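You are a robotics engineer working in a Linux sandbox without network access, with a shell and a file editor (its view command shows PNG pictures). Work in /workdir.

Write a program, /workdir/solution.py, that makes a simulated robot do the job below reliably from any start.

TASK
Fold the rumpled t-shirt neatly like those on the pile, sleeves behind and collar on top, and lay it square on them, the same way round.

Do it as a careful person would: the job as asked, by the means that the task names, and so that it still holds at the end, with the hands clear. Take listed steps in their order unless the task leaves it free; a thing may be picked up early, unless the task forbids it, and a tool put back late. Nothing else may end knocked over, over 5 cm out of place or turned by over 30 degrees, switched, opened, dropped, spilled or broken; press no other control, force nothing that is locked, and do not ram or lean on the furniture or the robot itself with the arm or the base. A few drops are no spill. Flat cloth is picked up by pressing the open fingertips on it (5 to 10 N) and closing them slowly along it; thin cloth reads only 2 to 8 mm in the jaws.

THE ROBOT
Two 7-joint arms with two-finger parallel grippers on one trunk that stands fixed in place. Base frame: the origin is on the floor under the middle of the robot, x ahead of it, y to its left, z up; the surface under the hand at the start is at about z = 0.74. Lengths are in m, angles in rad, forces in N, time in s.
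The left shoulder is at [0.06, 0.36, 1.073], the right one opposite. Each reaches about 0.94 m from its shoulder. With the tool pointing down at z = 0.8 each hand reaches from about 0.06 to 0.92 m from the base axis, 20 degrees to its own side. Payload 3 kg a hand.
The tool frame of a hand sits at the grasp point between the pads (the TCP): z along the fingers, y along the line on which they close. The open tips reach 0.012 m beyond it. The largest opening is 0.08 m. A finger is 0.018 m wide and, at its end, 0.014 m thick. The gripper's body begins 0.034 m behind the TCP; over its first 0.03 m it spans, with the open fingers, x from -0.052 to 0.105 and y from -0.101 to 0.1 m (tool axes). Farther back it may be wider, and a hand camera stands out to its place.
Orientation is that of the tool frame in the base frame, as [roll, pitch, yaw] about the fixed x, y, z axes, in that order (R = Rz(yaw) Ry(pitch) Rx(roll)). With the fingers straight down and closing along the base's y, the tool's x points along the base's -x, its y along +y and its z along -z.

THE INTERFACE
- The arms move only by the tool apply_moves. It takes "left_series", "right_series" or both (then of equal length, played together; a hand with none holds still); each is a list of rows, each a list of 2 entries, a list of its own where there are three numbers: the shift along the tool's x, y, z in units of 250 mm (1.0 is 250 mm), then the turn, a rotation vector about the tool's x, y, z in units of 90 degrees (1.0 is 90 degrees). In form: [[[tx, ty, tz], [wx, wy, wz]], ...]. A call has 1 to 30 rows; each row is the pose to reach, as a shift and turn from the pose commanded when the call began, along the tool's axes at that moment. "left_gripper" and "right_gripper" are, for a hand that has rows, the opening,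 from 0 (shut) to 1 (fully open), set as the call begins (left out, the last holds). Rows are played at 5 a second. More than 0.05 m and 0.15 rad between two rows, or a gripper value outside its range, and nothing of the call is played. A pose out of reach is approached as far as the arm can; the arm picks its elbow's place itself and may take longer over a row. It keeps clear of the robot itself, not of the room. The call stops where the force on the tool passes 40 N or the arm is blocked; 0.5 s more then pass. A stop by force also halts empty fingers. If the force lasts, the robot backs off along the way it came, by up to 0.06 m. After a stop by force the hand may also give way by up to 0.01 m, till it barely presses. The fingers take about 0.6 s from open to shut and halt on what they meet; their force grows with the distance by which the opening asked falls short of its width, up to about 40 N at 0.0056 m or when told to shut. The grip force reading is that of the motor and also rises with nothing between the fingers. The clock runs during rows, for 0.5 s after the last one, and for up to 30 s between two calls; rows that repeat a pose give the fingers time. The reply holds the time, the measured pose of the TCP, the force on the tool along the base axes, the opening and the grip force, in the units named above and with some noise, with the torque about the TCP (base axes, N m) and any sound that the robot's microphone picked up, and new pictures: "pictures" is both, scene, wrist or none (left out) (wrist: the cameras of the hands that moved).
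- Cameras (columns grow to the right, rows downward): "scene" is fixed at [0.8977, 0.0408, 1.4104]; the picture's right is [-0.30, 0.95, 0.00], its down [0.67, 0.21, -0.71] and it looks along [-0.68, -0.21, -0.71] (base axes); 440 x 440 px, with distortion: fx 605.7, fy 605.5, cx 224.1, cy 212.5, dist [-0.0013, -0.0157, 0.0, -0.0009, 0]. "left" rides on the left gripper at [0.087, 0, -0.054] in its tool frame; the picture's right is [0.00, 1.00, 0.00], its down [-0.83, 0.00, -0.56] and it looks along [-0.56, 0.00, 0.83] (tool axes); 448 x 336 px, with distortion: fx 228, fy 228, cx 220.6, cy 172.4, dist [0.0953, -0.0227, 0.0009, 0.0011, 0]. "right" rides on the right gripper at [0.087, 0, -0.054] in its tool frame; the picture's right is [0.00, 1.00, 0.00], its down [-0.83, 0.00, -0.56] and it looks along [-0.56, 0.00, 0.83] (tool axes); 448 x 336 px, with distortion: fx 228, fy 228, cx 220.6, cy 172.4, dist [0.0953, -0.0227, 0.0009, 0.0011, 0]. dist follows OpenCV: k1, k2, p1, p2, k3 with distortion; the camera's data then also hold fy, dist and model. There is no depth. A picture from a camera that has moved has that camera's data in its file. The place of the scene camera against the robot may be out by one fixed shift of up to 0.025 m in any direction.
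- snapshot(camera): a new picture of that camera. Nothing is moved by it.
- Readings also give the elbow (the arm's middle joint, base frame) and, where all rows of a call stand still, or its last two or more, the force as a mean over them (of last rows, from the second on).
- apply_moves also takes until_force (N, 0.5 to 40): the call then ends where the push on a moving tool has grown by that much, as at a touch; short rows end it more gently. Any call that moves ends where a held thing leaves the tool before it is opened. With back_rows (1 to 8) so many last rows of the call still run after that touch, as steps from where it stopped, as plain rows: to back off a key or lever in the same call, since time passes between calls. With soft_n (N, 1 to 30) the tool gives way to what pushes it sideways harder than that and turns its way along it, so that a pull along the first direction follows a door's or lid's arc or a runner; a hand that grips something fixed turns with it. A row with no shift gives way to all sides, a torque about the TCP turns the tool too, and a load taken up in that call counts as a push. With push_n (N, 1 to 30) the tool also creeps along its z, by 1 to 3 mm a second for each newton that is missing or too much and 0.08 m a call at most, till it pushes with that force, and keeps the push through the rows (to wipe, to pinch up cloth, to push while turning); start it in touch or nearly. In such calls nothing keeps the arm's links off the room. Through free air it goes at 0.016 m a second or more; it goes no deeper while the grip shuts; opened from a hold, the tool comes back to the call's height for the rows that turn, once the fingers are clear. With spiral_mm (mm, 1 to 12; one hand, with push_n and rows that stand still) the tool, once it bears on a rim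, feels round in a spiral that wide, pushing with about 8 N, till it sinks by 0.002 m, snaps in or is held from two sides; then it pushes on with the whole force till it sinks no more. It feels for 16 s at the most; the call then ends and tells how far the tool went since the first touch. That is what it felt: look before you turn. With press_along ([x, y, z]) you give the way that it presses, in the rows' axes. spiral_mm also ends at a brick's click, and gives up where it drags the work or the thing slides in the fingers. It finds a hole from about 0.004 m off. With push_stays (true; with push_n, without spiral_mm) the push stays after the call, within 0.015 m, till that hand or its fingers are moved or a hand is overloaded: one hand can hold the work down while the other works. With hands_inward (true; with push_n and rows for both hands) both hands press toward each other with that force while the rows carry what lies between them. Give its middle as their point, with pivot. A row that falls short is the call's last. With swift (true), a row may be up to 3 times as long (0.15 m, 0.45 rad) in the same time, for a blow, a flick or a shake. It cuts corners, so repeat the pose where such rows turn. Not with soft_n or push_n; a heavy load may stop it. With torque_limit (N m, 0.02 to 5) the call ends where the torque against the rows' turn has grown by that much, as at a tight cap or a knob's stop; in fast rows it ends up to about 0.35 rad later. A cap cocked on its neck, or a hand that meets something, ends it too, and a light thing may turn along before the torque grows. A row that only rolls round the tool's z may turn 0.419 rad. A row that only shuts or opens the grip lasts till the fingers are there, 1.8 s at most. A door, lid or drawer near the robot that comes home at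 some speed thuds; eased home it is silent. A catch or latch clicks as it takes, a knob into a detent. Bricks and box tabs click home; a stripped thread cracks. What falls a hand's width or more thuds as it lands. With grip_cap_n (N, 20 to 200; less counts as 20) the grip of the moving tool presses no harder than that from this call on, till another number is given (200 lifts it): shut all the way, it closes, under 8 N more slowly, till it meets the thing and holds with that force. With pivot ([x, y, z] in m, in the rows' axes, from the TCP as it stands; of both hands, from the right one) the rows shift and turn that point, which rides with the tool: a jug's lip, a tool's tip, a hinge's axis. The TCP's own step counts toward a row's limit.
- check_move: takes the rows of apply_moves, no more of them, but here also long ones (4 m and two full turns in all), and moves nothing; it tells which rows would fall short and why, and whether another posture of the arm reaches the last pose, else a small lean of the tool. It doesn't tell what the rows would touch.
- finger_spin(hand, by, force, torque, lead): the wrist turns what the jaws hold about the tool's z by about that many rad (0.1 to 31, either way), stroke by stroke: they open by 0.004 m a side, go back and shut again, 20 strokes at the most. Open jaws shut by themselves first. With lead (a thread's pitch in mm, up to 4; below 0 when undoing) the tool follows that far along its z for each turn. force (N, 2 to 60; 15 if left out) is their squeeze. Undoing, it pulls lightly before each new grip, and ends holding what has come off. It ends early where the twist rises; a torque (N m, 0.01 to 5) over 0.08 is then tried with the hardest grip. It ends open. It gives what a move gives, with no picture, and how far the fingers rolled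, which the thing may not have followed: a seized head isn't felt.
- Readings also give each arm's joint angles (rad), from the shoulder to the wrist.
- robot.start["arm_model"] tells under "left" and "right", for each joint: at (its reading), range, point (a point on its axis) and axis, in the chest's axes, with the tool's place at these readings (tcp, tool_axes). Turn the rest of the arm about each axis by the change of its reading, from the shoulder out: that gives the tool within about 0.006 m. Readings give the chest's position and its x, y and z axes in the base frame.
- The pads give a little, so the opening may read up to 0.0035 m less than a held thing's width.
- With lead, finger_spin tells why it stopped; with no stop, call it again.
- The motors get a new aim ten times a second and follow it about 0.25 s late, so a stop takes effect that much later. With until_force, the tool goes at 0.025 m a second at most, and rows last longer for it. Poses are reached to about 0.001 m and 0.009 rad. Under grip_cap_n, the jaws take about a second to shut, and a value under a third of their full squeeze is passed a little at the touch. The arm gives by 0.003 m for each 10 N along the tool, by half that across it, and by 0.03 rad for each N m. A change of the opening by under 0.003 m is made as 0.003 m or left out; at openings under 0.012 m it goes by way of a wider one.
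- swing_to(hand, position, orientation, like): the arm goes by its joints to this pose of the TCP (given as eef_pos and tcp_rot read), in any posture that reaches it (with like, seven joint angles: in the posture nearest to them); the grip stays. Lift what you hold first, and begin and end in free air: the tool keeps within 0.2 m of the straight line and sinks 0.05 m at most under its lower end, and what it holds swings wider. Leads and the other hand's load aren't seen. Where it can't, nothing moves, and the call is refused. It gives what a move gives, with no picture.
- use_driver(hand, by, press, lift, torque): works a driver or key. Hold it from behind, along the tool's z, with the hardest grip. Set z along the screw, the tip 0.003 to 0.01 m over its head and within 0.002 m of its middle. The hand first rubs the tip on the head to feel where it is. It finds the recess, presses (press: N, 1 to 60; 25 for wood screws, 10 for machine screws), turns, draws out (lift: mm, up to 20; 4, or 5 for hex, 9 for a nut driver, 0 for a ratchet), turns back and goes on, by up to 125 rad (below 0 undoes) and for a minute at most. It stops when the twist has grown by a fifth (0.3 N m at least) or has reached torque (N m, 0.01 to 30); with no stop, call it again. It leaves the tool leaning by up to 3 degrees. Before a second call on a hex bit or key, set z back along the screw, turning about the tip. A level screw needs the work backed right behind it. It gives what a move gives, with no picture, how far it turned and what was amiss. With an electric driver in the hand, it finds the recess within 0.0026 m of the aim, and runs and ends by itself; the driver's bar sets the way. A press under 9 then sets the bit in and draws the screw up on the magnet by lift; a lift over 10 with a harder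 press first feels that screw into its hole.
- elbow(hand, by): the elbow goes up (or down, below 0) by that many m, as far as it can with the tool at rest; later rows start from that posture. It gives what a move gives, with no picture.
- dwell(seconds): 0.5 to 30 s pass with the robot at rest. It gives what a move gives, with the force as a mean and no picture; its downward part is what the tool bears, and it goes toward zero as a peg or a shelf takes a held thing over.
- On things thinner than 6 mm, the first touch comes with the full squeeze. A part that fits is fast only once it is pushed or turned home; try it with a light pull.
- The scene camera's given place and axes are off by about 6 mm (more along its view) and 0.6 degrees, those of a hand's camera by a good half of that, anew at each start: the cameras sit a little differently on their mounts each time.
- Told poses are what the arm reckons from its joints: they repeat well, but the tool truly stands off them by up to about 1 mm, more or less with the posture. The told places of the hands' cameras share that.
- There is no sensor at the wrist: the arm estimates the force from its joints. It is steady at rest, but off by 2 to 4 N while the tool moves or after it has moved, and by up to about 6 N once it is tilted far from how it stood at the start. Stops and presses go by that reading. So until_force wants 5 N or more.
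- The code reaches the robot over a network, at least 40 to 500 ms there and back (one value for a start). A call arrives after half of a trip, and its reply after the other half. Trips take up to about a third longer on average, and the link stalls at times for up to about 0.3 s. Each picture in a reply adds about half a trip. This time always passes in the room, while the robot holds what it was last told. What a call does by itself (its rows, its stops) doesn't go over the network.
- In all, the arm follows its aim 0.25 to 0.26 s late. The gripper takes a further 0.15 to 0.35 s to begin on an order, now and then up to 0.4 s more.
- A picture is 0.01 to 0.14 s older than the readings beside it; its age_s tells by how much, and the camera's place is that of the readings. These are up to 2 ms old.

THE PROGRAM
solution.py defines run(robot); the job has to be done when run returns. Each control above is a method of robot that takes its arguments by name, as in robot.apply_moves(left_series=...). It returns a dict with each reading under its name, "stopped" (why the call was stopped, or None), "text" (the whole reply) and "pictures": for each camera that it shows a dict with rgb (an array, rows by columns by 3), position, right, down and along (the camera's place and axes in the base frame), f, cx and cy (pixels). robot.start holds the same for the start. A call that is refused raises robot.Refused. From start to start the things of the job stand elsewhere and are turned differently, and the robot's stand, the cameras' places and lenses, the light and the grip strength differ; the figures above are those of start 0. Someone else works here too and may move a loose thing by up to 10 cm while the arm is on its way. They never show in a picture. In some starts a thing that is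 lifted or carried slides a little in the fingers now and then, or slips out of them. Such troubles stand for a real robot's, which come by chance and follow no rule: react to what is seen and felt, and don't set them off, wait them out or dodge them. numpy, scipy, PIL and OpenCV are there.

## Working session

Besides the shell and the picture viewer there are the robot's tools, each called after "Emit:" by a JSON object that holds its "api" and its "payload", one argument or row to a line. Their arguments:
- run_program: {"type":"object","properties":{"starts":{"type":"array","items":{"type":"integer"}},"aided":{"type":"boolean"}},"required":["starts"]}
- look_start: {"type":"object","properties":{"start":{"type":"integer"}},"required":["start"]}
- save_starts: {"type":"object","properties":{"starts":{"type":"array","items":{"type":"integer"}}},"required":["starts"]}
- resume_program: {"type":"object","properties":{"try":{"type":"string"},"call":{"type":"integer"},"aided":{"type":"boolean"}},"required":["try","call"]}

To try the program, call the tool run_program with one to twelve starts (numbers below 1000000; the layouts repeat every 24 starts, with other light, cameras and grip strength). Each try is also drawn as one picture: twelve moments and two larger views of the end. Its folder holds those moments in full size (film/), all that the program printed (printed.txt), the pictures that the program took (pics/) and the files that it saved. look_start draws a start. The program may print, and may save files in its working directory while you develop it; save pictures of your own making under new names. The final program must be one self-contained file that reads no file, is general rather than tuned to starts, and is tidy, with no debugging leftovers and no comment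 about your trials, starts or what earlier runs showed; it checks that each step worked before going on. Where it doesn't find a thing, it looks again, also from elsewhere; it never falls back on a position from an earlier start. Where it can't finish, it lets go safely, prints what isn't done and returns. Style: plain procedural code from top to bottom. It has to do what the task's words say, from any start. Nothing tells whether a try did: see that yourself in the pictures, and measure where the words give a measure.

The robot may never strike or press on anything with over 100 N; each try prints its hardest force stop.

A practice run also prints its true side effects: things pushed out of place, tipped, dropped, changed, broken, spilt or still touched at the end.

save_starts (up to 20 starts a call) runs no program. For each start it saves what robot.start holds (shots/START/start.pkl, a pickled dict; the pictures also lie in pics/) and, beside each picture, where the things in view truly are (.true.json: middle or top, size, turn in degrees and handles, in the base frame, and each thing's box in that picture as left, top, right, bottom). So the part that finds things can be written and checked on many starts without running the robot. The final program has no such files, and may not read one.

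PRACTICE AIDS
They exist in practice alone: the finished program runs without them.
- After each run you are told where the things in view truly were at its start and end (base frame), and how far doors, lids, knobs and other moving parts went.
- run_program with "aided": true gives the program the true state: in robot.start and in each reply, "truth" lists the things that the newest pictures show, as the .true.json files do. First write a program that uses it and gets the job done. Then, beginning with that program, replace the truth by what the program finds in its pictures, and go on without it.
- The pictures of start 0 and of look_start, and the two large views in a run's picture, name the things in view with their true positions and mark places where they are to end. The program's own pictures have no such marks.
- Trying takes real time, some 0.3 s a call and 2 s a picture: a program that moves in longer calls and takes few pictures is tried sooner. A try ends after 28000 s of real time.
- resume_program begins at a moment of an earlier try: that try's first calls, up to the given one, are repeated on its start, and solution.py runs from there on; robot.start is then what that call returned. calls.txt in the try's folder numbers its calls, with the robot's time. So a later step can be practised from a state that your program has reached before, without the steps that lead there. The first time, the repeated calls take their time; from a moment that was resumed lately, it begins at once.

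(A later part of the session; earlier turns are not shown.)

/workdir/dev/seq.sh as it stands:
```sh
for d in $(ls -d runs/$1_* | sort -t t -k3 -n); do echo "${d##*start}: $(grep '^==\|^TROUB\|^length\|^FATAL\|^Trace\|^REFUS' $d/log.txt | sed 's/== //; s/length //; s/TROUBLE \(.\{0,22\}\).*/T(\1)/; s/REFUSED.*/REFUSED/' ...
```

```bash
cd /workdir && cat dev/p3_steps.py
```

```text
# ---------------------------------------------------------------- looking round

SLANT = 16                     # the shirt is laid out with its collar this far to the left, so that the left arm passes the right hand


def pile_shape(pic, z):
    """Middle, collar heading, width and length of the pile's outline at that height, and the middle of its print."""
    mask = dyed(map_of(pic, z))
    found = [c for c in outlines(mask) if "pile" not in S or np.linalg.norm(c.mean(0) - S["pile"]["middle"]) < 0.2]
    prints = [cv2.erode(raster(c).astype(np.uint8), np.ones((7, 7))).astype(bool) & ~mask for c in found]
    if not found or max(p.sum() for p in prints) < 200:
        raise Trouble("the pile is not in view")
    best = int(np.argmax([p.sum() for p in prints]))
    printed = GRID[prints[best]].mean(0)
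    middle, size, angle = cv2.minAreaRect(found[best].astype(np.float32))
    angle += 90 * (size[1] > size[0])
    angle += 180 * (along(angle) @ (printed - middle) > 0)
    return dict(middle=np.array(middle), angle=wrap(angle), width=min(size), length=max(size), printed=printed,
                print_area=prints[best].sum() * RES ** 2, outline=found[best])


def view_pile(tag=""):
    travel({"left": parking("left"), "right": view_pose(S["pile"]["middle"], 0.45, 4)})
    return picture("right", tag)


def measure_pile(pic):
    top = S["pile"]["top"]
    S["pile"] = dict(pile_shape(pic, top - 0.008), top=top)
    S["pile"]["printed"], S["pile"]["print_area"] = (pile_shape(pic, top)[key] for key in ("printed", "print_area"))
    log("pile", {k: np.round(v, 4).tolist() for k, v in S["pile"].items() if k != "outline"})  #DEV


def survey():
    """Finds the table's height and near edge, the pile, and a place to work."""
    for xy in ([0.58, -0.15], [0.6, -0.45], [0.7, 0.0]):
        travel({"left": parking("left"), "right": view_pose(xy, 0.56, 14)})
        first = picture("right", "survey")
        try:
            middle = pile_shape(first, S["table"] + 0.05)["middle"]
            break
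        except Trouble:
            continue
    else:
        raise Trouble("the pile was not found")
    top = map_of(first, S["table"])
    grey = cv2.GaussianBlur(top.astype(np.float32).mean(-1), (0, 0), 1.5)
    col, row = to_px(middle + [0, 0.2]).astype(int)
    strip = np.median(grey[row:, col - 40:col + 40], axis=1)
    S["near"] = X1 - (row + np.argmax(strip < 0.6 * np.median(strip[:60]))) * RES
    room = cv2.distanceTransform((~dyed(top)).astype(np.uint8), cv2.DIST_L2, 5) * RES
    bare = GRID[(room > 0.13) & (GRID[..., 0] > max(0.34, S["near"] + 0.04)) & (GRID[..., 1] > middle[1])]
    spot = bare[np.argmin(np.linalg.norm(bare - middle - [-0.15, 0.25], axis=1))]
    S["table"] = height_at(spot, S["table"])
    S["pile"] = dict(middle=middle)
    second = view_pile("pile")
    seen = [pile_shape(pic, S["table"])["printed"] for pic in (first, second)]
    a, b = [(pic["position"][:2] - s) / (pic["position"][2] - S["table"]) for pic, s in zip((first, second), seen)]
    height = (seen[1] - seen[0]) @ (a - b) / ((a - b) @ (a - b))
    S["pile"]["top"] = height_at(pile_shape(second, S["table"] + height)["middle"], S["table"] + height + 0.005)
    measure_pile(second)
    S["aside"] = max(0.02, pile_side() + 0.25)
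    S["bench"] = np.array([*([max(S["near"] + 0.04, 0.365), S["aside"]] + LENGTH * along(SLANT)), SLANT])
    S["shirt"] = place(S["bench"], [0, 0.24])
    log("table", S["table"], "near", S["near"], "bench", S["bench"])  #DEV


def pile_frame():
    pile = S["pile"]
    return np.array([*(pile["middle"] + along(pile["angle"]) * (FOLDED - pile["length"] / 2)), pile["angle"]])


def pile_box(margin):
    w, l = S["pile"]["width"] / 2 + margin, FOLDED + margin
    return place(pile_frame(), [[-w, -margin], [w, -margin], [w, l], [-w, l]])


def pile_side():
    """The y of the pile's left side."""
    return pile_box(0.0)[:, 1].max()


def look(hand, xy, tag="", also=None):
    """The shirt on the table: its outline, where its print shows, and whether the picture cuts it off."""
    travel({**(also or {}), hand: view_pose(xy, 0.56, 14)})
    pic = picture(hand, tag)
    eye, box = pic["position"], pile_box(0.016)
    shadow = eye[:2] + (box - eye[:2]) * (eye[2] - S["table"]) / (eye[2] - S["pile"]["top"])
    top = map_of(pic, S["table"] + 0.004)
    mask = dyed(top) & ~raster(cv2.convexHull(np.vstack([box, shadow]).astype(np.float32))[:, 0])
    found = outlines(mask)
    if not found:
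        raise Trouble("the shirt is not in view")
    cloth = raster(found[0]).astype(np.uint8)
    bright = top.sum(-1) > np.median(top[cloth > 0].sum(-1))
    return dict(outline=found[0], printed=(cv2.erode(cloth, np.ones((7, 7))) > 0) & ~mask & bright,
                cut=(top.sum(-1)[cv2.dilate(cloth, np.ones((7, 7))) > 0] == 0).sum() > 20)


def find_shirt(tag=""):
    """Looks for the shirt with both hands free, from several places if need be."""
    xy = S["shirt"]
    for shift in ([0.15, 0.3], [0.15, -0.4], [-0.1, 0.2], [0, 0]):
        hand = "left" if xy[1] > -0.15 else "right"
        try:
            view = look(hand, xy, tag, {OTHER[hand]: parking(OTHER[hand])})
        except Trouble:
            xy = place(S["bench"], [0, 0.24]) + shift
            continue
        xy = S["shirt"] = np.clip(view["outline"].mean(0), [0.45, -0.5], [0.85, 0.6])
        if not view["cut"]:
            return view
    raise Trouble("the shirt was not found")


# ---------------------------------------------------------------- taking hold

def body(q, margin=0.0):
    """The corners of the gripper body's underside."""
    x0, x1, y = -0.052 - margin, 0.105 + margin, 0.101 + margin
    return np.array([[x0, -y, -0.034], [x1, -y, -0.034], [x1, y, -0.034], [x0, y, -0.034]]) @ axes(q).T + q[:3]


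def overlap(a, b):
    return cv2.intersectConvexConvex(a[:, :2].astype(np.float32), b[:, :2].astype(np.float32))[0] > 1e-6


def flat_pose(hand, xy, yaw):
    """A pose with both fingertips on the table."""
    return tip_pose(hand, xy, S["table"], yaw, about=along(yaw + 90))


def grasps(hand, xy, closing, turn=0.0):
    """Free poses at xy with their bodies; the best close nearest to that heading and leave the wrist room for the turn."""
    options = []
    for off in range(-180, 180, 10):
        q = flat_pose(hand, xy, closing + 90 + off)
        strain = max(abs(q[3] - easy_yaw(hand, xy)), abs(q[3] + turn - easy_yaw(hand, xy)))
        room = body(q, 0.008)
        if (in_reach(hand, q) and abs(q[3] - easy_yaw(hand, xy)) < 150 and body(q)[:, 2].min() > S["table"] + 0.008
                and not overlap(room, pile_box(0.0))):
            options.append((min(abs(off), 180 - abs(off)) ** 2 / 30 + 0.8 * lean_of(q) + 0.1 * strain + 10 * max(0, strain - 135), q, room))
    return options


def cheapest(options):
    return min(options, key=lambda option: option[0])[1] if options else None


def grasp_pose(hand, xy, closing, avoid=None):
    return cheapest([o for o in grasps(hand, xy, closing) if avoid is None or not overlap(o[2], body(avoid, 0.008))])


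def grasp_pair(left, right, turn):
    lefts, rights = grasps("left", *left, turn), grasps("right", *right, turn)
    return cheapest([(a[0] + b[0], {"left": a[1], "right": b[1]}) for a in lefts for b in rights if not overlap(a[2], b[2])])


def pinch(poses, opening=0.04, clear=0.014):
    """Presses the open fingertips on the cloth and closes them along it."""
    hands = sorted(poses, key=lambda hand: SIDE[hand] * at(hand)[1])
    swing_all({hand: raised(poses[hand], 0.2) for hand in hands})
    for _ in range(2):
        through([{hand: raised(backed(poses[hand], clear), up) for hand in hands} for up in (0.035, 0)],
                grip={hand: opening / 0.08 for hand in hands})
        press(hands)
        on_cloth = [hand for hand in hands if at(hand)[2] > S["table"] + TIP + 0.0008]
        if on_cloth:
            play({hand: [at(hand)] * 2 for hand in on_cloth}, {hand: 0 for hand in on_cloth}, push_n=7)
        if on_cloth != hands or S["now"]["stopped"] or min(S["now"][hand + "_grasp_force"] for hand in hands) < 15:
            # Fingertips that jam on the table are shut just above it.
            play({hand: [raised(at(hand), 0.0012)] * 6 for hand in hands}, {hand: 0 for hand in hands})
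        hands = [hand for hand in hands if not holds(hand)]
        if not hands:
            return
    raise Trouble("the fingers caught no cloth")


def let_go(hands, opening=0.04):
    move({hand: raised(at(hand), 0.10) for hand in hands}, grip={hand: opening / 0.08 for hand in hands}, wait=5)


def tip_of(outline, way, inset=0.015):
    """A spot just inside the outline's farthest point that way, and the heading across that tip."""
    p = outline[np.argmax(outline @ way)]
    inward = unit(unit(outline[np.linalg.norm(outline - p, axis=1) < 0.04].mean(0) - p) - way)
    return p + inset * inward, heading(inward) + 90


# ---------------------------------------------------------------- opening the shirt out

def draw_out(hand):
    """Lifts the held shirt clear and lays it out in a line towards the hand's own side."""
    s, z = SIDE[hand], S["table"]
    x, y, yaw = max(0.5, S["near"] + 0.24), max(0.0, pile_side() + 0.33), -70 * s
    move({hand: [raised(at(hand), 0.15), pose([x, y - 0.08 * s], z + 0.56, yaw), pose([x, y - 0.15 * s], z + 0.50, yaw),
                 pose([x, y + 0.24 * s], z + 0.06, yaw)], OTHER[hand]: [above_things(OTHER[hand]), parking(OTHER[hand])]})


def lay(end, way, depth, widest):
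    """Lifts the shirt by both hands, draws it taut and lays it down trailing, with the hands going that way to end."""
    left, right = at("left"), at("right")
    middle, span = (left + right)[:2] / 2, np.linalg.norm((left - right)[:2])
    angle, final = 90 + wrap(heading(left - right) - 90), 90 + wrap(2 * way) / 2
    yaws = {hand: at(hand)[3] - angle for hand in HANDS}

    def pair(centre, up, angle, span):
        poses = {}
        for hand in HANDS:
            xy = centre + SIDE[hand] * along(angle) * span / 2
            easy = easy_yaw(hand, xy)
            poses[hand] = tip_pose(hand, xy, S["table"] + up, np.clip(yaws[hand] + angle, easy - 135, easy + 135))
        return poses

    for back in np.arange(depth + 0.05, 0.2, -0.01):
        start = end - back * along(way)
        if all(in_reach(hand, q) and lean_of(q) < 50 for hand, q in pair(start, depth + 0.04, final, max(span, widest)).items()):
            break
    through([pair(middle + (start - middle) * t, 0.12 + (depth - 0.08) * min(1, 1.5 * t), angle + (final - angle) * t, span)
             for t in (0, 1 / 3, 2 / 3, 1)])
    if widest > span + 0.005:
        firm = all(S["now"][hand + "_grasp_force"] > 10 for hand in HANDS)
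        go(pair(start, depth + 0.04, final, widest if firm else max(span, 0.9 * widest)), step=0.005, until_force=5)
        tips = [at(hand)[:3] + TIP * axes(at(hand))[:, 2] for hand in HANDS]
        span = max(span, np.linalg.norm(tips[0] - tips[1]) - 0.008)
    log("span", round(span, 3), "back", round(back, 2))  #DEV
    if not all(holds(hand) for hand in HANDS):
        raise Trouble("the shirt slipped")
    through([pair(end - along(way) * b, up, final, span) for b, up in ((back - 0.02, depth), (0.06, 0.05), (0, 0.015))])
    let_go(HANDS)
    S["shirt"] = end - along(way) * (0.45 * depth)


def untangle(hand, grasp, enough):
    """Takes the shirt by its farthest tip, hand over hand, till the hands are far enough apart on it; lays it out so."""
    travel({OTHER[hand]: parking(OTHER[hand])})
    pinch({hand: grasp}, 0.045, 0.018)
    for count in range(7):
        draw_out(hand)
        held, other = at(hand)[:2], OTHER[hand]
        outline = look(other, held - [0, 0.39 * SIDE[hand]], "line")["outline"]
        far = outline[np.argmax(np.linalg.norm(outline - held, axis=1))]
        log("length", round(np.linalg.norm(far - held), 3))  #DEV
        grasp = grasp_pose(other, *tip_of(outline, unit(far - held)), avoid=at(hand))
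        if grasp is None:
            raise Trouble("the other hand cannot get at the shirt")
        pinch({other: grasp}, 0.045)
        if np.linalg.norm(far - held) > (enough if count < 4 else 0.39) or count == 6:
            break
        let_go([hand])
        hand = other
    lay(np.array([max(0.42, S["near"] + 0.06), max(0.0, pile_side() + 0.36)]), 180, 0.32, 0.55)


def shows_print(view, fit):
    chest = raster(place(fit["frame"], [[-0.07, 0.06], [0.07, 0.06], [0.07, 0.2], [-0.07, 0.2]])) & raster(view["outline"])
    return (view["printed"] & chest).sum() > 0.1 * chest.sum() + 20


def corner_spots(outline, fit):
    """Where to pinch, and along which heading, at those corners that the outline shows; by name and side of the pattern."""
    frame, spots = fit["frame"], {}
    if fit["score"] < 0.27 or fit["cover"] < 0.44:
        return spots
    for side, s in SIDE.items():
        uv = unplace(frame, outline) * [s, 1]
        gap = np.linalg.norm(uv - HALF[9], axis=1)
        if gap.min() < (0.09 if fit["cover"] > 0.7 else 0.06):
            near = uv[gap < gap.min() + 0.05]
            spots["hem", side] = place(frame, (near[np.argmax(near.sum(1))] - [0.027, 0.015]) * [s, 1]), frame[2] - s * 90
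        gap = np.linalg.norm(uv - [0.15, 0.054], axis=1)
        if gap.min() < 0.05:
            spots["shoulders", side] = place(frame, (uv[np.argmin(gap)] - [0.007, -0.013]) * [s, 1]), frame[2] - s * 62
    return spots


def spread(view, fit, face_up, done):
    """One step towards a shirt that lies flat and face up on the bench; done lists the earlier steps."""
    outline, spots = view["outline"], corner_spots(view["outline"], fit)
    lays = {"shoulders": (place(S["bench"], [0, 0.07]), SLANT, 0.40, 0.31)}
    if S["bench"][0] < 0.845:                      # farther out, the arms are too short to lay it by the hem
        lays["hem"] = (place(S["bench"], [0, LENGTH - 0.015]), SLANT + 180, 0.42, 0.26)
    print_hidden = fit["cover"] < 0.7 and (fit["score"] < 0.35 or done[-1:] == ["turn"])
    stuck = len(done) > 5 and not {"untangle", "turn", "fold"} & set(done[-5:])
    for name in sorted(lays, key=lambda name: name in done[-1:]) if (face_up or print_hidden) and not stuck else ():
        left, right = spots.get((name, "left")), spots.get((name, "right"))
        if not left or not right or np.linalg.norm(left[0] - right[0]) < 0.2 or abs(wrap(heading(left[0] - right[0]) - 90)) > 75:
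            continue
        poses = grasp_pair(left, right, wrap(90 + SLANT - heading(left[0] - right[0])))
        if poses:
            done.append(name)
            log("==", name)  #DEV
            pinch(poses)
            return lay(*lays[name])
    # Held by a hem corner in the hand of its own side, and by the far cuff in the other, the shirt comes to lie face up.
    starts = [("turn", side if face_up else OTHER[side], tip_of(outline, unit(spots["hem", side][0] - outline.mean(0))))
              for side in HANDS if ("hem", side) in spots]
    for count in done.count("untangle") + np.arange(8):
        starts += [("untangle", hand, tip_of(outline, along(73 + 135 * count), 0.02)) for hand in (HANDS if count % 2 else HANDS[::-1])]
    for name, hand, spot in starts:
        grasp = grasp_pose(hand, *spot)
        if grasp is not None:
            done.append(name)
            log("==", name)  #DEV
            return untangle(hand, grasp, 0.36 if fit["cover"] > 0.44 else 0.425)
    raise Trouble("no hand can get at the shirt")


# ---------------------------------------------------------------- folding

def flat_frame(view, fit):
    """The shirt's frame if it lies flat enough to be folded, else None."""
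    if fit["cover"] < 0.8 or abs(wrap(fit["frame"][2] - SLANT)) > 13 or np.linalg.norm((fit["frame"] - S["bench"])[:2]) > 0.09:
        return None
    outline = view["outline"]
    neck, misfit = neck_of(outline, fit["frame"])
    uv = unplace(fit["frame"], outline)
    waist = place(fit["frame"], [np.mean([crossing(uv, 1, v).mean() for v in (0.32, 0.35, 0.38)]), 0.35])
    frame = np.array([*neck, heading(neck - waist)])
    uv = unplace(frame, outline)
    hem = np.array([crossing(uv, 0, u)[1] for u in (-0.09, 0, 0.09)])
    width = np.array([np.ptp(crossing(uv, 1, v)) for v in (0.25, 0.31, 0.38)])
    shoulders = np.array([crossing(uv, 0, u)[0] for u in (-0.1, 0.1)])
    printed = view["printed"].sum() * RES ** 2 / S["pile"]["print_area"]
    log("flat?", *(np.round(x, 3).tolist() for x in (frame, misfit, hem, width, shoulders, printed)), "print at", np.round(unplace(frame, GRID[view["printed"]].mean(0)), 3))  #DEV
    good = (misfit < 0.007 and hem.min() > 0.393 and np.ptp(hem) < 0.028 and all(width > [0.28, 0.275, 0.25])
            and abs(shoulders - 0.026).max() < 0.018 and printed > 0.88)
    return frame if good else None


def fold_line(v):
    """How far from the middle the sides are folded; less at the hem, whose flaps spread when it is turned under."""
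    return np.interp(v, [0.04, 0.41], V["line"])


def tuck(frame, outline, s, drag):
    """Lifts the shirt along the fold line on side s, so that the side and its sleeve hang down, and lays it back on them."""
    uv, (u0, u1) = unplace(frame, outline), s * fold_line([0, LENGTH])
    ends = place(frame, [[u0, crossing(uv, 0, u0)[0] + 0.022], [u1, crossing(uv, 0, u1)[1] - 0.02]])
    axis = heading(ends[0] - ends[1])
    pinch({"left": flat_pose("left", ends[0], axis + 180), "right": flat_pose("right", ends[1], axis)}, 0.036, 0.012)
    slack = 0.372 - np.linalg.norm(ends[0] - ends[1])
    out, taut = along(axis + 90 * s), np.clip(slack / 2, 0.004, 0.012) * along(axis)
    held = {hand: at(hand) + [*(SIDE[hand] * taut), 0, 0, 0, 0] for hand in HANDS}

    def path(*stages):
        return {hand: [q + [*(out * shift), up, 0, 0, 0] for shift, up in stages] for hand, q in held.items()}

    go(path((-0.03, 0.06), (-0.09, 0.125), (-0.15, 0.16)), step=0.025)
    if not all(holds(hand) and at(hand)[2] > held[hand][2] + 0.11 for hand in HANDS):
        raise Trouble("the side was not lifted")
    move(path((-0.10, 0.115), (drag / 2 - 0.05, 0.06), (drag - 0.024, 0.025), (drag - 0.012, 0.008)), step=0.025)
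    let_go(HANDS, 0.032)


STATIONS = np.arange(0.06, 0.40, 0.03)


def sides_of(outline, frame):
    """The right and the left edge (u) at each station down the shirt."""
    uv = unplace(frame, outline)
    return median_filter([crossing(uv, 1, v) for v in STATIONS], (3, 1), mode="nearest").T


def moved(frame, offsets, share=1.0):
    """The frame laid along a line that is given by its u at each station."""
    slope, offset = np.polyfit(STATIONS, offsets, 1)
    return np.array([*place(frame, [share * offset, 0]), frame[2] - np.degrees(slope)])


def fold_sides(frame, outline):
    """Folds both sides behind; gives the strip's frame and outline."""
    tuck(frame, outline, -1, V["drag1"])
    outline = find_shirt("side")["outline"]
    frame = np.array([*neck_of(outline, frame)[0], frame[2]])
    stray = sides_of(outline, frame)[0] + fold_line(STATIONS) + 0.002
    log("edge", np.round(stray, 3).tolist(), np.round(frame, 3).tolist())  #DEV
    if np.ptp(stray) > 0.035 or abs(stray[0]) > 0.02:
        raise Trouble("the first side did not fold straight")
    frame = moved(frame, stray, 0.4)
    tuck(frame, outline, 1, V["drag2"])
    view = find_shirt("side")
    outline = view["outline"]
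    neck, misfit = neck_of(outline, frame)
    frame = np.array([*neck, frame[2]])
    frame = moved(frame, sides_of(outline, frame).mean(0))
    edges, uv, off_centre = sides_of(outline, frame), unplace(frame, outline), unplace(frame, neck)[0]
    log("strip", np.round(frame, 3).tolist(), "neck off", round(off_centre, 3), "misfit", round(misfit, 4), "v", np.round([uv[:, 1].min(), uv[:, 1].max()], 3),  #DEV
        "print at", np.round(unplace(frame, GRID[view["printed"]].mean(0)), 3), round(view["printed"].sum() * RES ** 2 / S["pile"]["print_area"], 2), (edges * 1000).astype(int).tolist())  #DEV
    if abs(abs(edges) - fold_line(STATIONS) - 0.002).max() > 0.02 or abs(off_centre) > 0.018 or abs(uv[:, 1].max() - LENGTH) > 0.025:
        raise Trouble("the sides did not fold straight")
    return frame, outline


def lay_on_pile(frame, outline):
    """Lifts the strip by its middle, so that it hangs in two, and lays it on the pile with the collar's half on top."""
    measure_pile(view_pile("pile"))
    pile, top, fold = pile_frame(), S["pile"]["top"], FOLDED - 0.004
    frame = np.array([*place(frame, [crossing(unplace(frame, outline), 1, fold).mean(), 0]), frame[2]])
    # The hands pinch well inside the edges, where they hold the folded sides shut, and lean apart to make room.
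    spots = {"left": V["span"] / 2, "right": -V["span"] / 2}

    def pair(frame, v, z, left_lean, right_lean):
        leans = {"left": left_lean, "right": right_lean * along(frame[2])}
        return {hand: tip_pose(hand, place(frame, [spots[hand], v]), z, frame[2] - 90 * SIDE[hand], leans[hand]) for hand in HANDS}

    outward, level = 34 * along(heading(pile[:2] - shoulder("left")[:2]) - 90), -26 * along(pile[2])

    def farthest():
        return next((v for v in np.arange(0.004, 0.09, 0.002) if in_reach("left", pair(pile, v, top + 0.205, outward, 0)["left"])), 0.09)

    if farthest() > 0.04:
        spots = {hand: u + 0.008 for hand, u in spots.items()}
        pile[:2] = place(pile, [0.005, 0])
    first = farthest()
    last = FOLDED - 0.018 + min(first / 3, 0.016)
    log("first", first)  #DEV
    pinch(pair(frame, fold, S["table"], -17 * along(frame[2]), 29), V["mid"], 0.02)
    through([pair(frame, fold - on, S["table"] + up, -17 * along(frame[2]), 29)
             for on, up in ((0, 0.015), (0.10, 0.135), (0.16, 0.245), (0.12, 0.325))], step=0.025)
    through([pair(pile, first + 0.004, top + 0.25, outward, 22)], step=0.025, hold=3)
    shot(["right"], "hang")  #DEV
    path = ((first, 0.205, outward), ((first + last) / 2, 0.107, outward), (last - 0.017, 0.036, level), (last, 0.018, level))
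    through([pair(pile, v, top + up, lean, 22) for v, up, lean in path], step=0.025)
    let_go(HANDS, 0.036)


def lies_square():
    """Whether the shirt lies neatly on the pile: nothing stands out, and its print lies over that of the others."""
    pic, pile = view_pile("end"), S["pile"]
    uv = unplace(pile_frame(), pile_shape(pic, pile["top"] + 0.015)["outline"])
    printed = pile_shape(pic, pile["top"] + 0.028)
    off = np.diff(unplace(pile_frame(), [pile["printed"], printed["printed"]]), axis=0)[0]
    log("end uv", np.round(uv.min(0), 3), np.round(uv.max(0), 3), "print off", np.round(off, 3), round(printed["print_area"] / pile["print_area"], 2))  #DEV
    return (abs(uv[:, 0]).max() < 0.115 and uv[:, 1].min() > -0.022 and uv[:, 1].max() < FOLDED + 0.025
            and abs(off[0]) < 0.02 and -0.03 < off[1] < 0.018 and printed["print_area"] > 0.85 * pile["print_area"])


def take_back():
    """Takes the shirt off the pile again."""
    pinch({"right": tip_pose("right", S["pile"]["middle"], S["pile"]["top"], 0)}, 0.05, 0.035)
    move({"right": raised(at("right"), 0.42)})
    draw_out("right")
    let_go(["right"])
    S["shirt"] = at("right")[:2] + [0, 0.18]


def set_down():
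    """Gets the shirt out of the hands and onto the table after a step has gone wrong."""
    holding = sorted((hand for hand in HANDS if holds(hand) and at(hand)[2] > S["table"] + 0.07), key=lambda hand: -at(hand)[2])
    try:
        if holding:
            play({OTHER[holding[0]]: [at(OTHER[holding[0]])] * 4}, {OTHER[holding[0]]: 1})
            travel({OTHER[holding[0]]: parking(OTHER[holding[0]])})
            draw_out(holding[0])
    except Trouble:
        pass
    go({hand: above_things(hand) for hand in HANDS}, grip={hand: 0.5 for hand in HANDS}, wait=5)


def job():
    survey()
    done = []
    for _ in range(30):
        if S["now"]["clock"] > V["limit"]: break  #DEV
        try:
            view = find_shirt("laid")
            fit = fit_pattern(view["outline"])
            face_up = shows_print(view, fit)
            log("fit", *(np.round(fit[k], 3) for k in ("frame", "score", "outside", "cover")), "up" if face_up else "down")  #DEV
            frame = flat_frame(view, fit) if face_up else None
            if frame is None:
                spread(view, fit, face_up, done)
                continue
            done.append("fold")
            log("== fold")  #DEV
            lay_on_pile(*fold_sides(frame, view["outline"]))
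            if lies_square():
                return True
            log("== rejected")  #DEV
            if not V.get("redo"): return False  #DEV
            take_back()
        except Trouble as trouble:
            log("TROUBLE", trouble)  #DEV
            print("Trying again:", trouble)
            done.append("trouble")
            set_down()
    return False


def run(robot):
    S.update(robot=robot, now=robot.start, table=0.74, aside=0.0)
    S["aim"] = {hand: measured(hand) for hand in HANDS}
    dev_begin(robot)  #DEV
    try:
        finished = job()
    except (Trouble, robot.Refused) as trouble:
        log("FATAL", trouble)  #DEV
        print(trouble)
        finished = False
    except Exception:  #DEV
        import traceback; log(traceback.format_exc()); finished = False  #DEV
    for hand in HANDS:
        go({hand: [above_things(hand), parking(hand)]}, grip={hand: 1})
    print("The shirt lies folded on the pile." if finished else "Not done: the shirt does not lie neatly folded on the pile.")
```

Emit:
{"api": "run_program", "payload": {
  "starts": [49,50,66,61,48,51,52,53,56,57,62,65]
}}

```text
start 49: the program ran to its end; ended at 300 s after 106 calls; force stops 1, the hardest at 40 N; side effects: none; picture: runs/024_start49/film.png
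truly, at the start (base frame, m): teal t-shirt middle [0.63, 0.047, 0.77], its own corners (two of the hem, then the upper outer ends) [[0.593, 0.047, 0.741], [0.585, 0.105, 0.742], [0.578, 0.064, 0.763], [0.662, 0.057, 0.741]], the middle of its top edge [0.642, 0.118, 0.743], 21% lying open; folded teal t-shirt middle [0.587, -0.442, 0.792], turned -90.0 degrees; folded teal t-shirt middle [0.6, -0.443, 0.771], turned -89.0 degrees; folded teal t-shirt middle [0.591, -0.44, 0.75], turned -91.0 degrees
truly, at the end (base frame, m): teal t-shirt middle [0.557, -0.441, 0.821], its own corners (two of the hem, then the upper outer ends) [[0.601, -0.422, 0.804], [0.616, -0.456, 0.808], [0.626, -0.402, 0.806], [0.617, -0.486, 0.83]], the middle of its top edge [0.652, -0.452, 0.805], 24% lying open; folded teal t-shirt middle [0.584, -0.442, 0.792], turned -89.0 degrees; folded teal t-shirt middle [0.6, -0.443, 0.771], turned -89.0 degrees; folded teal t-shirt middle [0.591, -0.44, 0.75], turned -91.0 degrees
The shirt lies folded on the pile.

start 50: the program ran to its end; ended at 296 s after 114 calls; force stops 1, the hardest at 40 N; side effects: none; picture: runs/024_start50/film.png
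truly, at the start (base frame, m): teal t-shirt middle [0.656, 0.012, 0.77], its own corners (two of the hem, then the upper outer ends) [[0.62, 0.008, 0.741], [0.604, 0.065, 0.742], [0.603, 0.023, 0.763], [0.687, 0.027, 0.741]], the middle of its top edge [0.66, 0.084, 0.743], 21% lying open; folded teal t-shirt middle [0.587, -0.442, 0.792], turned -90.0 degrees; folded teal t-shirt middle [0.6, -0.443, 0.771], turned -89.0 degrees; folded teal t-shirt middle [0.591, -0.44, 0.75], turned -91.0 degrees
truly, at the end (base frame, m): teal t-shirt middle [0.557, -0.445, 0.821], its own corners (two of the hem, then the upper outer ends) [[0.616, -0.412, 0.804], [0.601, -0.51, 0.809], [0.592, -0.422, 0.803], [0.624, -0.483, 0.835]], the middle of its top edge [0.621, -0.459, 0.804], 24% lying open; folded teal t-shirt middle [0.585, -0.442, 0.792], turned -90.0 degrees; folded teal t-shirt middle [0.598, -0.443, 0.771], turned -89.0 degrees; folded teal t-shirt middle [0.591, -0.44, 0.75], turned -91.0 degrees
The shirt lies folded on the pile.

start 66: the program ran to its end; ended at 296 s after 114 calls; force stops 0; side effects: none; picture: runs/024_start66/film.png
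truly, at the start (base frame, m): teal t-shirt middle [0.735, 0.032, 0.77], its own corners (two of the hem, then the upper outer ends) [[0.708, 0.056, 0.741], [0.739, 0.106, 0.742], [0.707, 0.079, 0.763], [0.767, 0.019, 0.741]], the middle of its top edge [0.791, 0.077, 0.743], 21% lying open; folded teal t-shirt middle [0.637, -0.392, 0.792], turned -90.0 degrees; folded teal t-shirt middle [0.65, -0.393, 0.771], turned -89.0 degrees; folded teal t-shirt middle [0.641, -0.39, 0.75], turned -91.0 degrees
truly, at the end (base frame, m): teal t-shirt middle [0.602, -0.388, 0.819], its own corners (two of the hem, then the upper outer ends) [[0.673, -0.36, 0.806], [0.668, -0.425, 0.806], [0.662, -0.356, 0.82], [0.651, -0.408, 0.825]], the middle of its top edge [0.695, -0.391, 0.804], 25% lying open; folded teal t-shirt middle [0.634, -0.391, 0.792], turned -89.0 degrees
The shirt lies folded on the pile.

start 61: the program ran to its end; ended at 446 s after 161 calls; force stops 0; side effects: none; picture: runs/024_start61/film.png
truly, at the start (base frame, m): teal t-shirt middle [0.665, 0.102, 0.77], its own corners (two of the hem, then the upper outer ends) [[0.629, 0.102, 0.741], [0.619, 0.16, 0.742], [0.613, 0.119, 0.763], [0.698, 0.114, 0.741]], the middle of its top edge [0.676, 0.173, 0.743], 21% lying open; folded teal t-shirt middle [0.587, -0.342, 0.792], turned -90.0 degrees; folded teal t-shirt middle [0.6, -0.343, 0.771], turned -89.0 degrees; folded teal t-shirt middle [0.591, -0.34, 0.75], turned -91.0 degrees
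truly, at the end (base frame, m): teal t-shirt middle [0.494, 0.142, 0.747], its own corners (two of the hem, then the upper outer ends) [[0.45, 0.337, 0.755], [0.606, 0.14, 0.741], [0.382, -0.101, 0.752], [0.673, 0.256, 0.745]], the middle of its top edge [0.585, 0.023, 0.742], 57% lying open; folded teal t-shirt middle [0.587, -0.342, 0.792], turned -90.0 degrees; folded teal t-shirt middle [0.6, -0.343, 0.771], turned -89.0 degrees
solution.py:783: RuntimeWarning: Mean of empty slice.
  "print at", np.round(unplace(frame, GRID[view["printed"]].mean(0)), 3), round(view["printed"].sum() * RES ** 2 / S["pile"]["print_area"], 2), (edges * 1000).astype(int).tolist())  #DEV
  ret = um.true_divide(
Trying again: the sides did not fold straight
Not done: the shirt does not lie neatly folded on the pile.

start 48: the program ran to its end; ended at 471 s after 184 calls; force stops 5, the hardest at 40 N; side effects: none; picture: runs/024_start48/film.png
truly, at the start (base frame, m): teal t-shirt middle [0.524, -0.056, 0.77], its own corners (two of the hem, then the upper outer ends) [[0.49, -0.042, 0.741], [0.503, 0.015, 0.742], [0.482, -0.021, 0.763], [0.558, -0.059, 0.741]], the middle of its top edge [0.561, 0.005, 0.742], 20% lying open; folded teal t-shirt middle [0.487, -0.442, 0.792], turned -90.0 degrees; folded teal t-shirt middle [0.5, -0.443, 0.771], turned -89.0 degrees; folded teal t-shirt middle [0.491, -0.44, 0.75], turned -91.0 degrees
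truly, at the end (base frame, m): teal t-shirt middle [0.488, 0.041, 0.746], its own corners (two of the hem, then the upper outer ends) [[0.697, 0.185, 0.751], [0.675, -0.132, 0.751], [0.408, -0.191, 0.75], [0.414, 0.261, 0.75]], the middle of its top edge [0.482, 0.043, 0.746], 71% lying open; folded teal t-shirt middle [0.487, -0.442, 0.792], turned -90.0 degrees; folded teal t-shirt middle [0.5, -0.443, 0.771], turned -89.0 degrees; folded teal t-shirt middle [0.491, -0.44, 0.75], turned -91.0 degrees
Trying again: the shirt slipped
Trying again: the shirt slipped
Not done: the shirt does not lie neatly folded on the pile.

start 51: the program ran to its end; ended at 445 s after 178 calls; force stops 1, the hardest at 40 N; side effects: none; picture: runs/024_start51/film.png
truly, at the start (base frame, m): teal t-shirt middle [0.593, 0.082, 0.77], its own corners (two of the hem, then the upper outer ends) [[0.561, 0.1, 0.741], [0.581, 0.155, 0.742], [0.556, 0.122, 0.763], [0.626, 0.075, 0.741]], the middle of its top edge [0.638, 0.138, 0.743], 21% lying open; folded teal t-shirt middle [0.487, -0.342, 0.792], turned -90.0 degrees; folded teal t-shirt middle [0.5, -0.343, 0.771], turned -89.0 degrees; folded teal t-shirt middle [0.491, -0.34, 0.75], turned -91.0 degrees
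truly, at the end (base frame, m): teal t-shirt middle [0.475, 0.114, 0.746], its own corners (two of the hem, then the upper outer ends) [[0.615, 0.023, 0.742], [0.421, -0.143, 0.749], [0.641, 0.083, 0.75], [0.528, 0.328, 0.753]], the middle of its top edge [0.479, 0.281, 0.746], 52% lying open; folded teal t-shirt middle [0.487, -0.342, 0.792], turned -90.0 degrees; folded teal t-shirt middle [0.5, -0.343, 0.771], turned -89.0 degrees; folded teal t-shirt middle [0.491, -0.34, 0.75], turned -91.0 degrees
Not done: the shirt does not lie neatly folded on the pile.

start 52: the program ran to its end; ended at 504 s after 195 calls; force stops 0; side effects: none; picture: runs/024_start52/film.png
truly, at the start (base frame, m): teal t-shirt middle [0.529, 0.201, 0.77], its own corners (two of the hem, then the upper outer ends) [[0.492, 0.204, 0.741], [0.487, 0.262, 0.742], [0.478, 0.221, 0.763], [0.562, 0.21, 0.741]], the middle of its top edge [0.545, 0.271, 0.743], 21% lying open; folded teal t-shirt middle [0.437, -0.242, 0.792], turned -90.0 degrees; folded teal t-shirt middle [0.45, -0.243, 0.771], turned -89.0 degrees; folded teal t-shirt middle [0.441, -0.24, 0.75], turned -91.0 degrees
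truly, at the end (base frame, m): teal t-shirt middle [0.576, 0.171, 0.749], its own corners (two of the hem, then the upper outer ends) [[0.378, 0.14, 0.742], [0.408, 0.091, 0.741], [0.671, 0.226, 0.741], [0.668, 0.153, 0.745]], the middle of its top edge [0.74, 0.202, 0.742], 42% lying open; folded teal t-shirt middle [0.437, -0.242, 0.792], turned -90.0 degrees; folded teal t-shirt middle [0.45, -0.243, 0.771], turned -89.0 degrees; folded teal t-shirt middle [0.441, -0.24, 0.75], turned -91.0 degrees
solution.py:783: RuntimeWarning: Mean of empty slice.
  "print at", np.round(unplace(frame, GRID[view["printed"]].mean(0)), 3), round(view["printed"].sum() * RES ** 2 / S["pile"]["print_area"], 2), (edges * 1000).astype(int).tolist())  #DEV
  ret = um.true_divide(
Trying again: stopped in row 3 (left hand): the arm was blocked (forearm on the other arm); the commanded pose is now the measured one
Not done: the shirt does not lie neatly folded on the pile.

start 53: the program ran to its end; ended at 324 s after 124 calls; force stops 0; side effects: none; picture: runs/024_start53/film.png
truly, at the start (base frame, m): teal t-shirt middle [0.623, 0.12, 0.77], its own corners (two of the hem, then the upper outer ends) [[0.588, 0.13, 0.741], [0.595, 0.188, 0.742], [0.578, 0.151, 0.763], [0.657, 0.121, 0.741]], the middle of its top edge [0.654, 0.184, 0.743], 21% lying open; folded teal t-shirt middle [0.537, -0.292, 0.792], turned -90.0 degrees; folded teal t-shirt middle [0.55, -0.293, 0.771], turned -89.0 degrees; folded teal t-shirt middle [0.541, -0.29, 0.75], turned -91.0 degrees
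truly, at the end (base frame, m): teal t-shirt middle [0.528, -0.297, 0.816], its own corners (two of the hem, then the upper outer ends) [[0.597, -0.245, 0.818], [0.603, -0.326, 0.81], [0.591, -0.265, 0.814], [0.591, -0.321, 0.825]], the middle of its top edge [0.637, -0.303, 0.807], 28% lying open; folded teal t-shirt middle [0.537, -0.292, 0.792], turned -90.0 degrees; folded teal t-shirt middle [0.55, -0.293, 0.771], turned -89.0 degrees; folded teal t-shirt middle [0.541, -0.29, 0.75], turned -91.0 degrees
The shirt lies folded on the pile.

start 56: the program ran to its end; ended at 413 s after 151 calls; force stops 0; side effects: none; picture: runs/024_start56/film.png
truly, at the start (base frame, m): teal t-shirt middle [0.534, 0.104, 0.77], its own corners (two of the hem, then the upper outer ends) [[0.499, 0.116, 0.741], [0.507, 0.174, 0.742], [0.489, 0.136, 0.763], [0.568, 0.105, 0.741]], the middle of its top edge [0.566, 0.168, 0.742], 21% lying open; folded teal t-shirt middle [0.437, -0.292, 0.792], turned -90.0 degrees; folded teal t-shirt middle [0.45, -0.293, 0.771], turned -89.0 degrees; folded teal t-shirt middle [0.441, -0.29, 0.75], turned -91.0 degrees
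truly, at the end (base frame, m): teal t-shirt middle [0.437, -0.274, 0.812], its own corners (two of the hem, then the upper outer ends) [[0.474, -0.201, 0.804], [0.514, -0.333, 0.811], [0.48, -0.251, 0.825], [0.534, -0.198, 0.777]], the middle of its top edge [0.548, -0.29, 0.805], 30% lying open; folded teal t-shirt middle [0.437, -0.292, 0.792], turned -90.0 degrees; folded teal t-shirt middle [0.45, -0.293, 0.771], turned -89.0 degrees; folded teal t-shirt middle [0.441, -0.29, 0.75], turned -91.0 degrees
The shirt lies folded on the pile.

start 57: the program ran to its end; ended at 517 s after 200 calls; force stops 3, the hardest at 40 N; side effects: none; picture: runs/024_start57/film.png
truly, at the start (base frame, m): teal t-shirt middle [0.537, 0.244, 0.77], its own corners (two of the hem, then the upper outer ends) [[0.501, 0.25, 0.741], [0.501, 0.309, 0.742], [0.488, 0.269, 0.763], [0.571, 0.25, 0.741]], the middle of its top edge [0.56, 0.313, 0.743], 21% lying open; folded teal t-shirt middle [0.537, -0.192, 0.792], turned -90.0 degrees; folded teal t-shirt middle [0.55, -0.193, 0.771], turned -89.0 degrees; folded teal t-shirt middle [0.541, -0.19, 0.75], turned -91.0 degrees
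truly, at the end (base frame, m): teal t-shirt middle [0.504, 0.253, 0.745], its own corners (two of the hem, then the upper outer ends) [[0.425, 0.514, 0.744], [0.565, 0.314, 0.749], [0.411, -0.016, 0.751], [0.699, 0.38, 0.744]], the middle of its top edge [0.614, 0.129, 0.742], 66% lying open
Trying again: stopped in row 2 (right hand): the arm was blocked (forearm on the other arm); the commanded pose is now the measured one
Trying again: the shirt slipped
Not done: the shirt does not lie neatly folded on the pile.

start 62: the program ran to its end; ended at 509 s after 196 calls; force stops 2, the hardest at 40 N; side effects: none; picture: runs/024_start62/film.png
truly, at the start (base frame, m): teal t-shirt middle [0.565, 0.065, 0.77], its own corners (two of the hem, then the upper outer ends) [[0.529, 0.072, 0.741], [0.531, 0.131, 0.742], [0.517, 0.092, 0.763], [0.599, 0.069, 0.741]], the middle of its top edge [0.59, 0.132, 0.743], 21% lying open; folded teal t-shirt middle [0.537, -0.392, 0.792], turned -90.0 degrees; folded teal t-shirt middle [0.55, -0.393, 0.771], turned -89.0 degrees; folded teal t-shirt middle [0.541, -0.39, 0.75], turned -91.0 degrees
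truly, at the end (base frame, m): teal t-shirt middle [0.459, 0.03, 0.747], its own corners (two of the hem, then the upper outer ends) [[0.407, -0.215, 0.757], [0.6, 0.017, 0.749], [0.401, 0.297, 0.759], [0.576, -0.129, 0.744]], the middle of its top edge [0.551, 0.123, 0.742], 48% lying open; folded teal t-shirt middle [0.537, -0.392, 0.792], turned -90.0 degrees; folded teal t-shirt middle [0.55, -0.393, 0.771], turned -89.0 degrees; folded teal t-shirt middle [0.541, -0.39, 0.75], turned -91.0 degrees
Not done: the shirt does not lie neatly folded on the pile.

start 65: the program ran to its end; ended at 483 s after 185 calls; force stops 0; side effects: none; picture: runs/024_start65/film.png
truly, at the start (base frame, m): teal t-shirt middle [0.469, -0.084, 0.77], its own corners (two of the hem, then the upper outer ends) [[0.441, -0.06, 0.741], [0.471, -0.01, 0.742], [0.44, -0.038, 0.763], [0.501, -0.096, 0.741]], the middle of its top edge [0.523, -0.037, 0.743], 21% lying open; folded teal t-shirt middle [0.437, -0.492, 0.792], turned -90.0 degrees; folded teal t-shirt middle [0.45, -0.493, 0.771], turned -89.0 degrees; folded teal t-shirt middle [0.441, -0.49, 0.75], turned -91.0 degrees
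truly, at the end (base frame, m): teal t-shirt middle [0.42, -0.493, 0.823], its own corners (two of the hem, then the upper outer ends) [[0.49, -0.455, 0.804], [0.499, -0.544, 0.813], [0.477, -0.504, 0.816], [0.484, -0.522, 0.824]], the middle of its top edge [0.514, -0.497, 0.804], 24% lying open; folded teal t-shirt middle [0.437, -0.492, 0.792], turned -90.0 degrees; folded teal t-shirt middle [0.45, -0.493, 0.771], turned -89.0 degrees; folded teal t-shirt middle [0.441, -0.49, 0.75], turned -91.0 degrees; notched back rail middle [0.36, 0.63, 0.753], turned 0.0 degrees
solution.py:783: RuntimeWarning: Mean of empty slice.
  "print at", np.round(unplace(frame, GRID[view["printed"]].mean(0)), 3), round(view["printed"].sum() * RES ** 2 / S["pile"]["print_area"], 2), (edges * 1000).astype(int).tolist())  #DEV
  ret = um.true_divide(
The shirt lies folded on the pile.
```

```bash
cd /workdir && bash dev/seq.sh 024; for s in 49 50 66 61 48 51 52 53 56 57 62 65; do echo "== $s"; head -1 runs/024_start$s/log.txt; grep -E "first|end uv|strip|edge|TROUBLE" runs/024_start$s/log.txt | cut -c1-330; done
```

```text
48: untangle 0.245 0.387 0.449 turn 0.409 T(the shirt slipped) untangle 0.433 turn 0.497 T(the shirt slipped) turn 0.416 untangle 0.401 shoulders untangle 0.436  5S
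49: untangle 0.229 0.366 0.463 shoulders fold  1S
50: untangle 0.266 0.376 0.415 0.462 shoulders fold  1S
51: untangle 0.202 0.358 0.392 0.463 untangle 0.393 0.483 turn 0.404 untangle 0.451 turn 0.388 untangle 0.404  1S
52: untangle 0.218 0.363 0.378 0.476 untangle 0.43 untangle 0.316 0.438 untangle 0.449 untangle 0.422 shoulders fold T(stopped in row 3 (left)  1S
53: untangle 0.213 0.345 0.383 0.467 shoulders fold  0S
56: untangle 0.219 0.435 turn 0.388 shoulders turn 0.416 shoulders fold  0S
57: untangle 0.307 0.45 shoulders fold T(stopped in row 2 (righ) untangle 0.392 untangle 0.34 0.438 untangle 0.462 T(the shirt slipped) untangle 0.319 0.39 0.475  4S
61: untangle 0.218 0.376 0.455 shoulders fold T(the sides did not fold) untangle 0.316 0.461 turn 0.414 untangle 0.441  0S
62: untangle 0.218 0.34 0.442 untangle 0.397 untangle 0.452 turn 0.467 untangle 0.416 0.471 untangle 0.464 untangle 0.398 0.426  2S
65: untangle 0.222 0.351 0.375 0.397 0.451 untangle 0.43 shoulders turn 0.408 shoulders fold  0S
66: untangle 0.358 0.474 turn 0.394 shoulders fold  0S
== 49
variant {'line': [0.082, 0.078], 'drag1': 0.02, 'drag2': 0.008, 'span': 0.07, 'mid': 0.06, 'limit': 430, 'shots': 1}
edge [0.014, 0.015, 0.014, 0.014, 0.013, 0.013, 0.013, 0.012, 0.011, 0.011, 0.011, 0.014] [0.815, 0.12, 14.232]
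strip [0.813, 0.131, 14.238] neck off -0.011 misfit 0.0017 v [-0.001  0.43 ] print at [-0.006  0.138] 1.09 [[-80, -78, -78, -78, -78, -77, -77, -78, -79, -79, -79, -77], [81, 78, 76, 76, 77, 78, 79, 79, 80, 80, 79, 76]]
first 0.07400000000000001
end uv [-0.096  0.021] [0.088 0.249] print off [-0.005  0.   ] 0.88
== 50
variant {'line': [0.082, 0.078], 'drag1': 0.02, 'drag2': 0.008, 'span': 0.07, 'mid': 0.06, 'limit': 430, 'shots': 1}
edge [0.012, 0.011, 0.011, 0.012, 0.013, 0.014, 0.014, 0.013, 0.012, 0.011, 0.013, 0.013] [0.816, 0.117, 14.713]
strip [0.813, 0.125, 13.77] neck off -0.004 misfit 0.002 v [0.002 0.431] print at [-0.002  0.145] 1.01 [[-79, -80, -80, -79, -77, -77, -77, -78, -78, -78, -78, -78], [81, 80, 78, 76, 76, 77, 78, 79, 81, 81, 79, 75]]
first 0.078
end uv [-0.095  0.025] [0.083 0.249] print off [-0.     0.001] 0.88
== 66
variant {'line': [0.082, 0.078], 'drag1': 0.02, 'drag2': 0.008, 'span': 0.07, 'mid': 0.06, 'limit': 430, 'shots': 1}
edge [-0.001, -0.001, -0.002, -0.002, -0.004, -0.004, -0.005, -0.005, -0.006, -0.004, -0.004, -0.003] [0.871, 0.138, 15.983]
strip [0.871, 0.142, 16.464] neck off -0.009 misfit 0.0033 v [-0.004  0.436] print at [-0.009  0.133] 1.08 [[-88, -86, -86, -85, -85, -85, -85, -85, -85, -84, -82, -82], [87, 87, 86, 85, 85, 85, 86, 86, 86, 85, 83, 80]]
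first 0.062
end uv [-0.103  0.021] [0.103 0.249] print off [-0.004  0.008] 0.87
== 61
variant {'line': [0.082, 0.078], 'drag1': 0.02, 'drag2': 0.008, 'span': 0.07, 'mid': 0.06, 'limit': 430, 'shots': 1}
edge [0.014, 0.012, 0.012, 0.014, 0.014, 0.014, 0.013, 0.012, 0.012, 0.012, 0.012, 0.012] [0.825, 0.128, 13.88]
strip [0.821, 0.148, 14.402] neck off -0.018 misfit 0.0026 v [0.003 0.424] print at [nan nan] 0.0 [[-86, -86, -85, -81, -80, -79, -79, -79, -79, -80, -82, -83], [82, 82, 82, 82, 83, 83, 83, 83, 82, 80, 78, 77]]
TROUBLE the sides did not fold straight
== 48
variant {'line': [0.082, 0.078], 'drag1': 0.02, 'drag2': 0.008, 'span': 0.07, 'mid': 0.06, 'limit': 430, 'shots': 1}
TROUBLE the shirt slipped
TROUBLE the shirt slipped
== 51
variant {'line': [0.086, 0.08], 'drag1': 0.02, 'drag2': 0.008, 'span': 0.08, 'mid': 0.05, 'limit': 430, 'shots': 1}
== 52
variant {'line': [0.082, 0.078], 'drag1': 0.02, 'drag2': 0.008, 'span': 0.07, 'mid': 0.06, 'limit': 430, 'shots': 1}
edge [0.009, 0.009, 0.011, 0.015, 0.018, 0.018, 0.015, 0.011, 0.008, 0.007, 0.004, 0.003] [0.774, 0.206, 12.568]
strip [0.773, 0.216, 13.115] neck off -0.011 misfit 0.0018 v [-0.002  0.434] print at [nan nan] 0.0 [[-84, -83, -80, -78, -74, -71, -72, -72, -76, -78, -80, -82], [80, 80, 79, 77, 77, 77, 77, 78, 78, 77, 76, 76]]
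first 0.004
TROUBLE stopped in row 3 (left hand): the arm was blocked (forearm on the other arm); the commanded pose is now the measured one
== 53
variant {'line': [0.082, 0.078], 'drag1': 0.02, 'drag2': 0.008, 'span': 0.07, 'mid': 0.06, 'limit': 430, 'shots': 1}
edge [0.009, 0.006, 0.005, 0.006, 0.005, 0.006, 0.006, 0.006, 0.004, 0.002, 0.002, 0.003] [0.785, 0.133, 10.245]
strip [0.785, 0.143, 10.996] neck off -0.006 misfit 0.0017 v [0.001 0.426] print at [-0.006  0.138] 1.11 [[-83, -84, -84, -82, -81, -79, -79, -80, -80, -81, -82, -82], [79, 82, 82, 82, 82, 83, 83, 83, 83, 81, 79, 76]]
first 0.004
end uv [-0.102  0.014] [0.089 0.23 ] print off [-0.015 -0.015] 0.93
== 56
variant {'line': [0.086, 0.08], 'drag1': 0.02, 'drag2': 0.008, 'span': 0.08, 'mid': 0.05, 'limit': 430, 'shots': 1}
edge [-0.001, -0.001, -0.001, -0.002, -0.004, -0.005, -0.006, -0.007, -0.008, -0.008, -0.007, -0.006] [0.78, 0.132, 14.18]
strip [0.783, 0.136, 15.849] neck off 0.003 misfit 0.0024 v [0.002 0.432] print at [0.003 0.137] 1.13 [[-89, -88, -87, -86, -86, -86, -86, -87, -87, -87, -87, -86], [86, 87, 87, 87, 89, 89, 88, 87, 86, 86, 85, 85]]
first 0.004
end uv [-0.096  0.005] [0.114 0.229] print off [ 0.009 -0.02 ] 0.9
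== 57
variant {'line': [0.086, 0.08], 'drag1': 0.02, 'drag2': 0.008, 'span': 0.08, 'mid': 0.05, 'limit': 430, 'shots': 1}
edge [-0.0, 0.0, 0.001, 0.001, 0.001, 0.001, 0.001, 0.001, -0.0, -0.002, -0.004, -0.005] [0.771, 0.234, 12.049]
strip [0.77, 0.235, 12.411] neck off 0.004 misfit 0.002 v [0.001 0.436] print at [0.006 0.139] 1.12 [[-87, -84, -83, -81, -81, -80, -80, -80, -82, -82, -84, -85], [85, 83, 82, 81, 81, 82, 82, 83, 83, 83, 83, 81]]
first 0.004
TROUBLE stopped in row 2 (right hand): the arm was blocked (forearm on the other arm); the commanded pose is now the measured one
TROUBLE the shirt slipped
== 62
variant {'line': [0.082, 0.078], 'drag1': 0.02, 'drag2': 0.008, 'span': 0.07, 'mid': 0.06, 'limit': 430, 'shots': 1}
== 65
variant {'line': [0.082, 0.078], 'drag1': 0.02, 'drag2': 0.008, 'span': 0.07, 'mid': 0.06, 'limit': 430, 'shots': 1}
edge [-0.003, -0.003, -0.003, -0.003, -0.003, -0.004, -0.006, -0.007, -0.008, -0.009, -0.009, -0.009] [0.782, 0.097, 15.36]
strip [0.789, 0.1, 16.746] neck off 0.002 misfit 0.0021 v [0.001 0.431] print at [nan nan] 0.0 [[-80, -80, -80, -79, -77, -77, -76, -76, -75, -75, -75, -77], [81, 80, 79, 78, 78, 77, 77, 76, 76, 76, 75, 75]]
first 0.016
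end uv [-0.088  0.019] [0.094 0.237] print off [ 0.01  -0.007] 0.94
```

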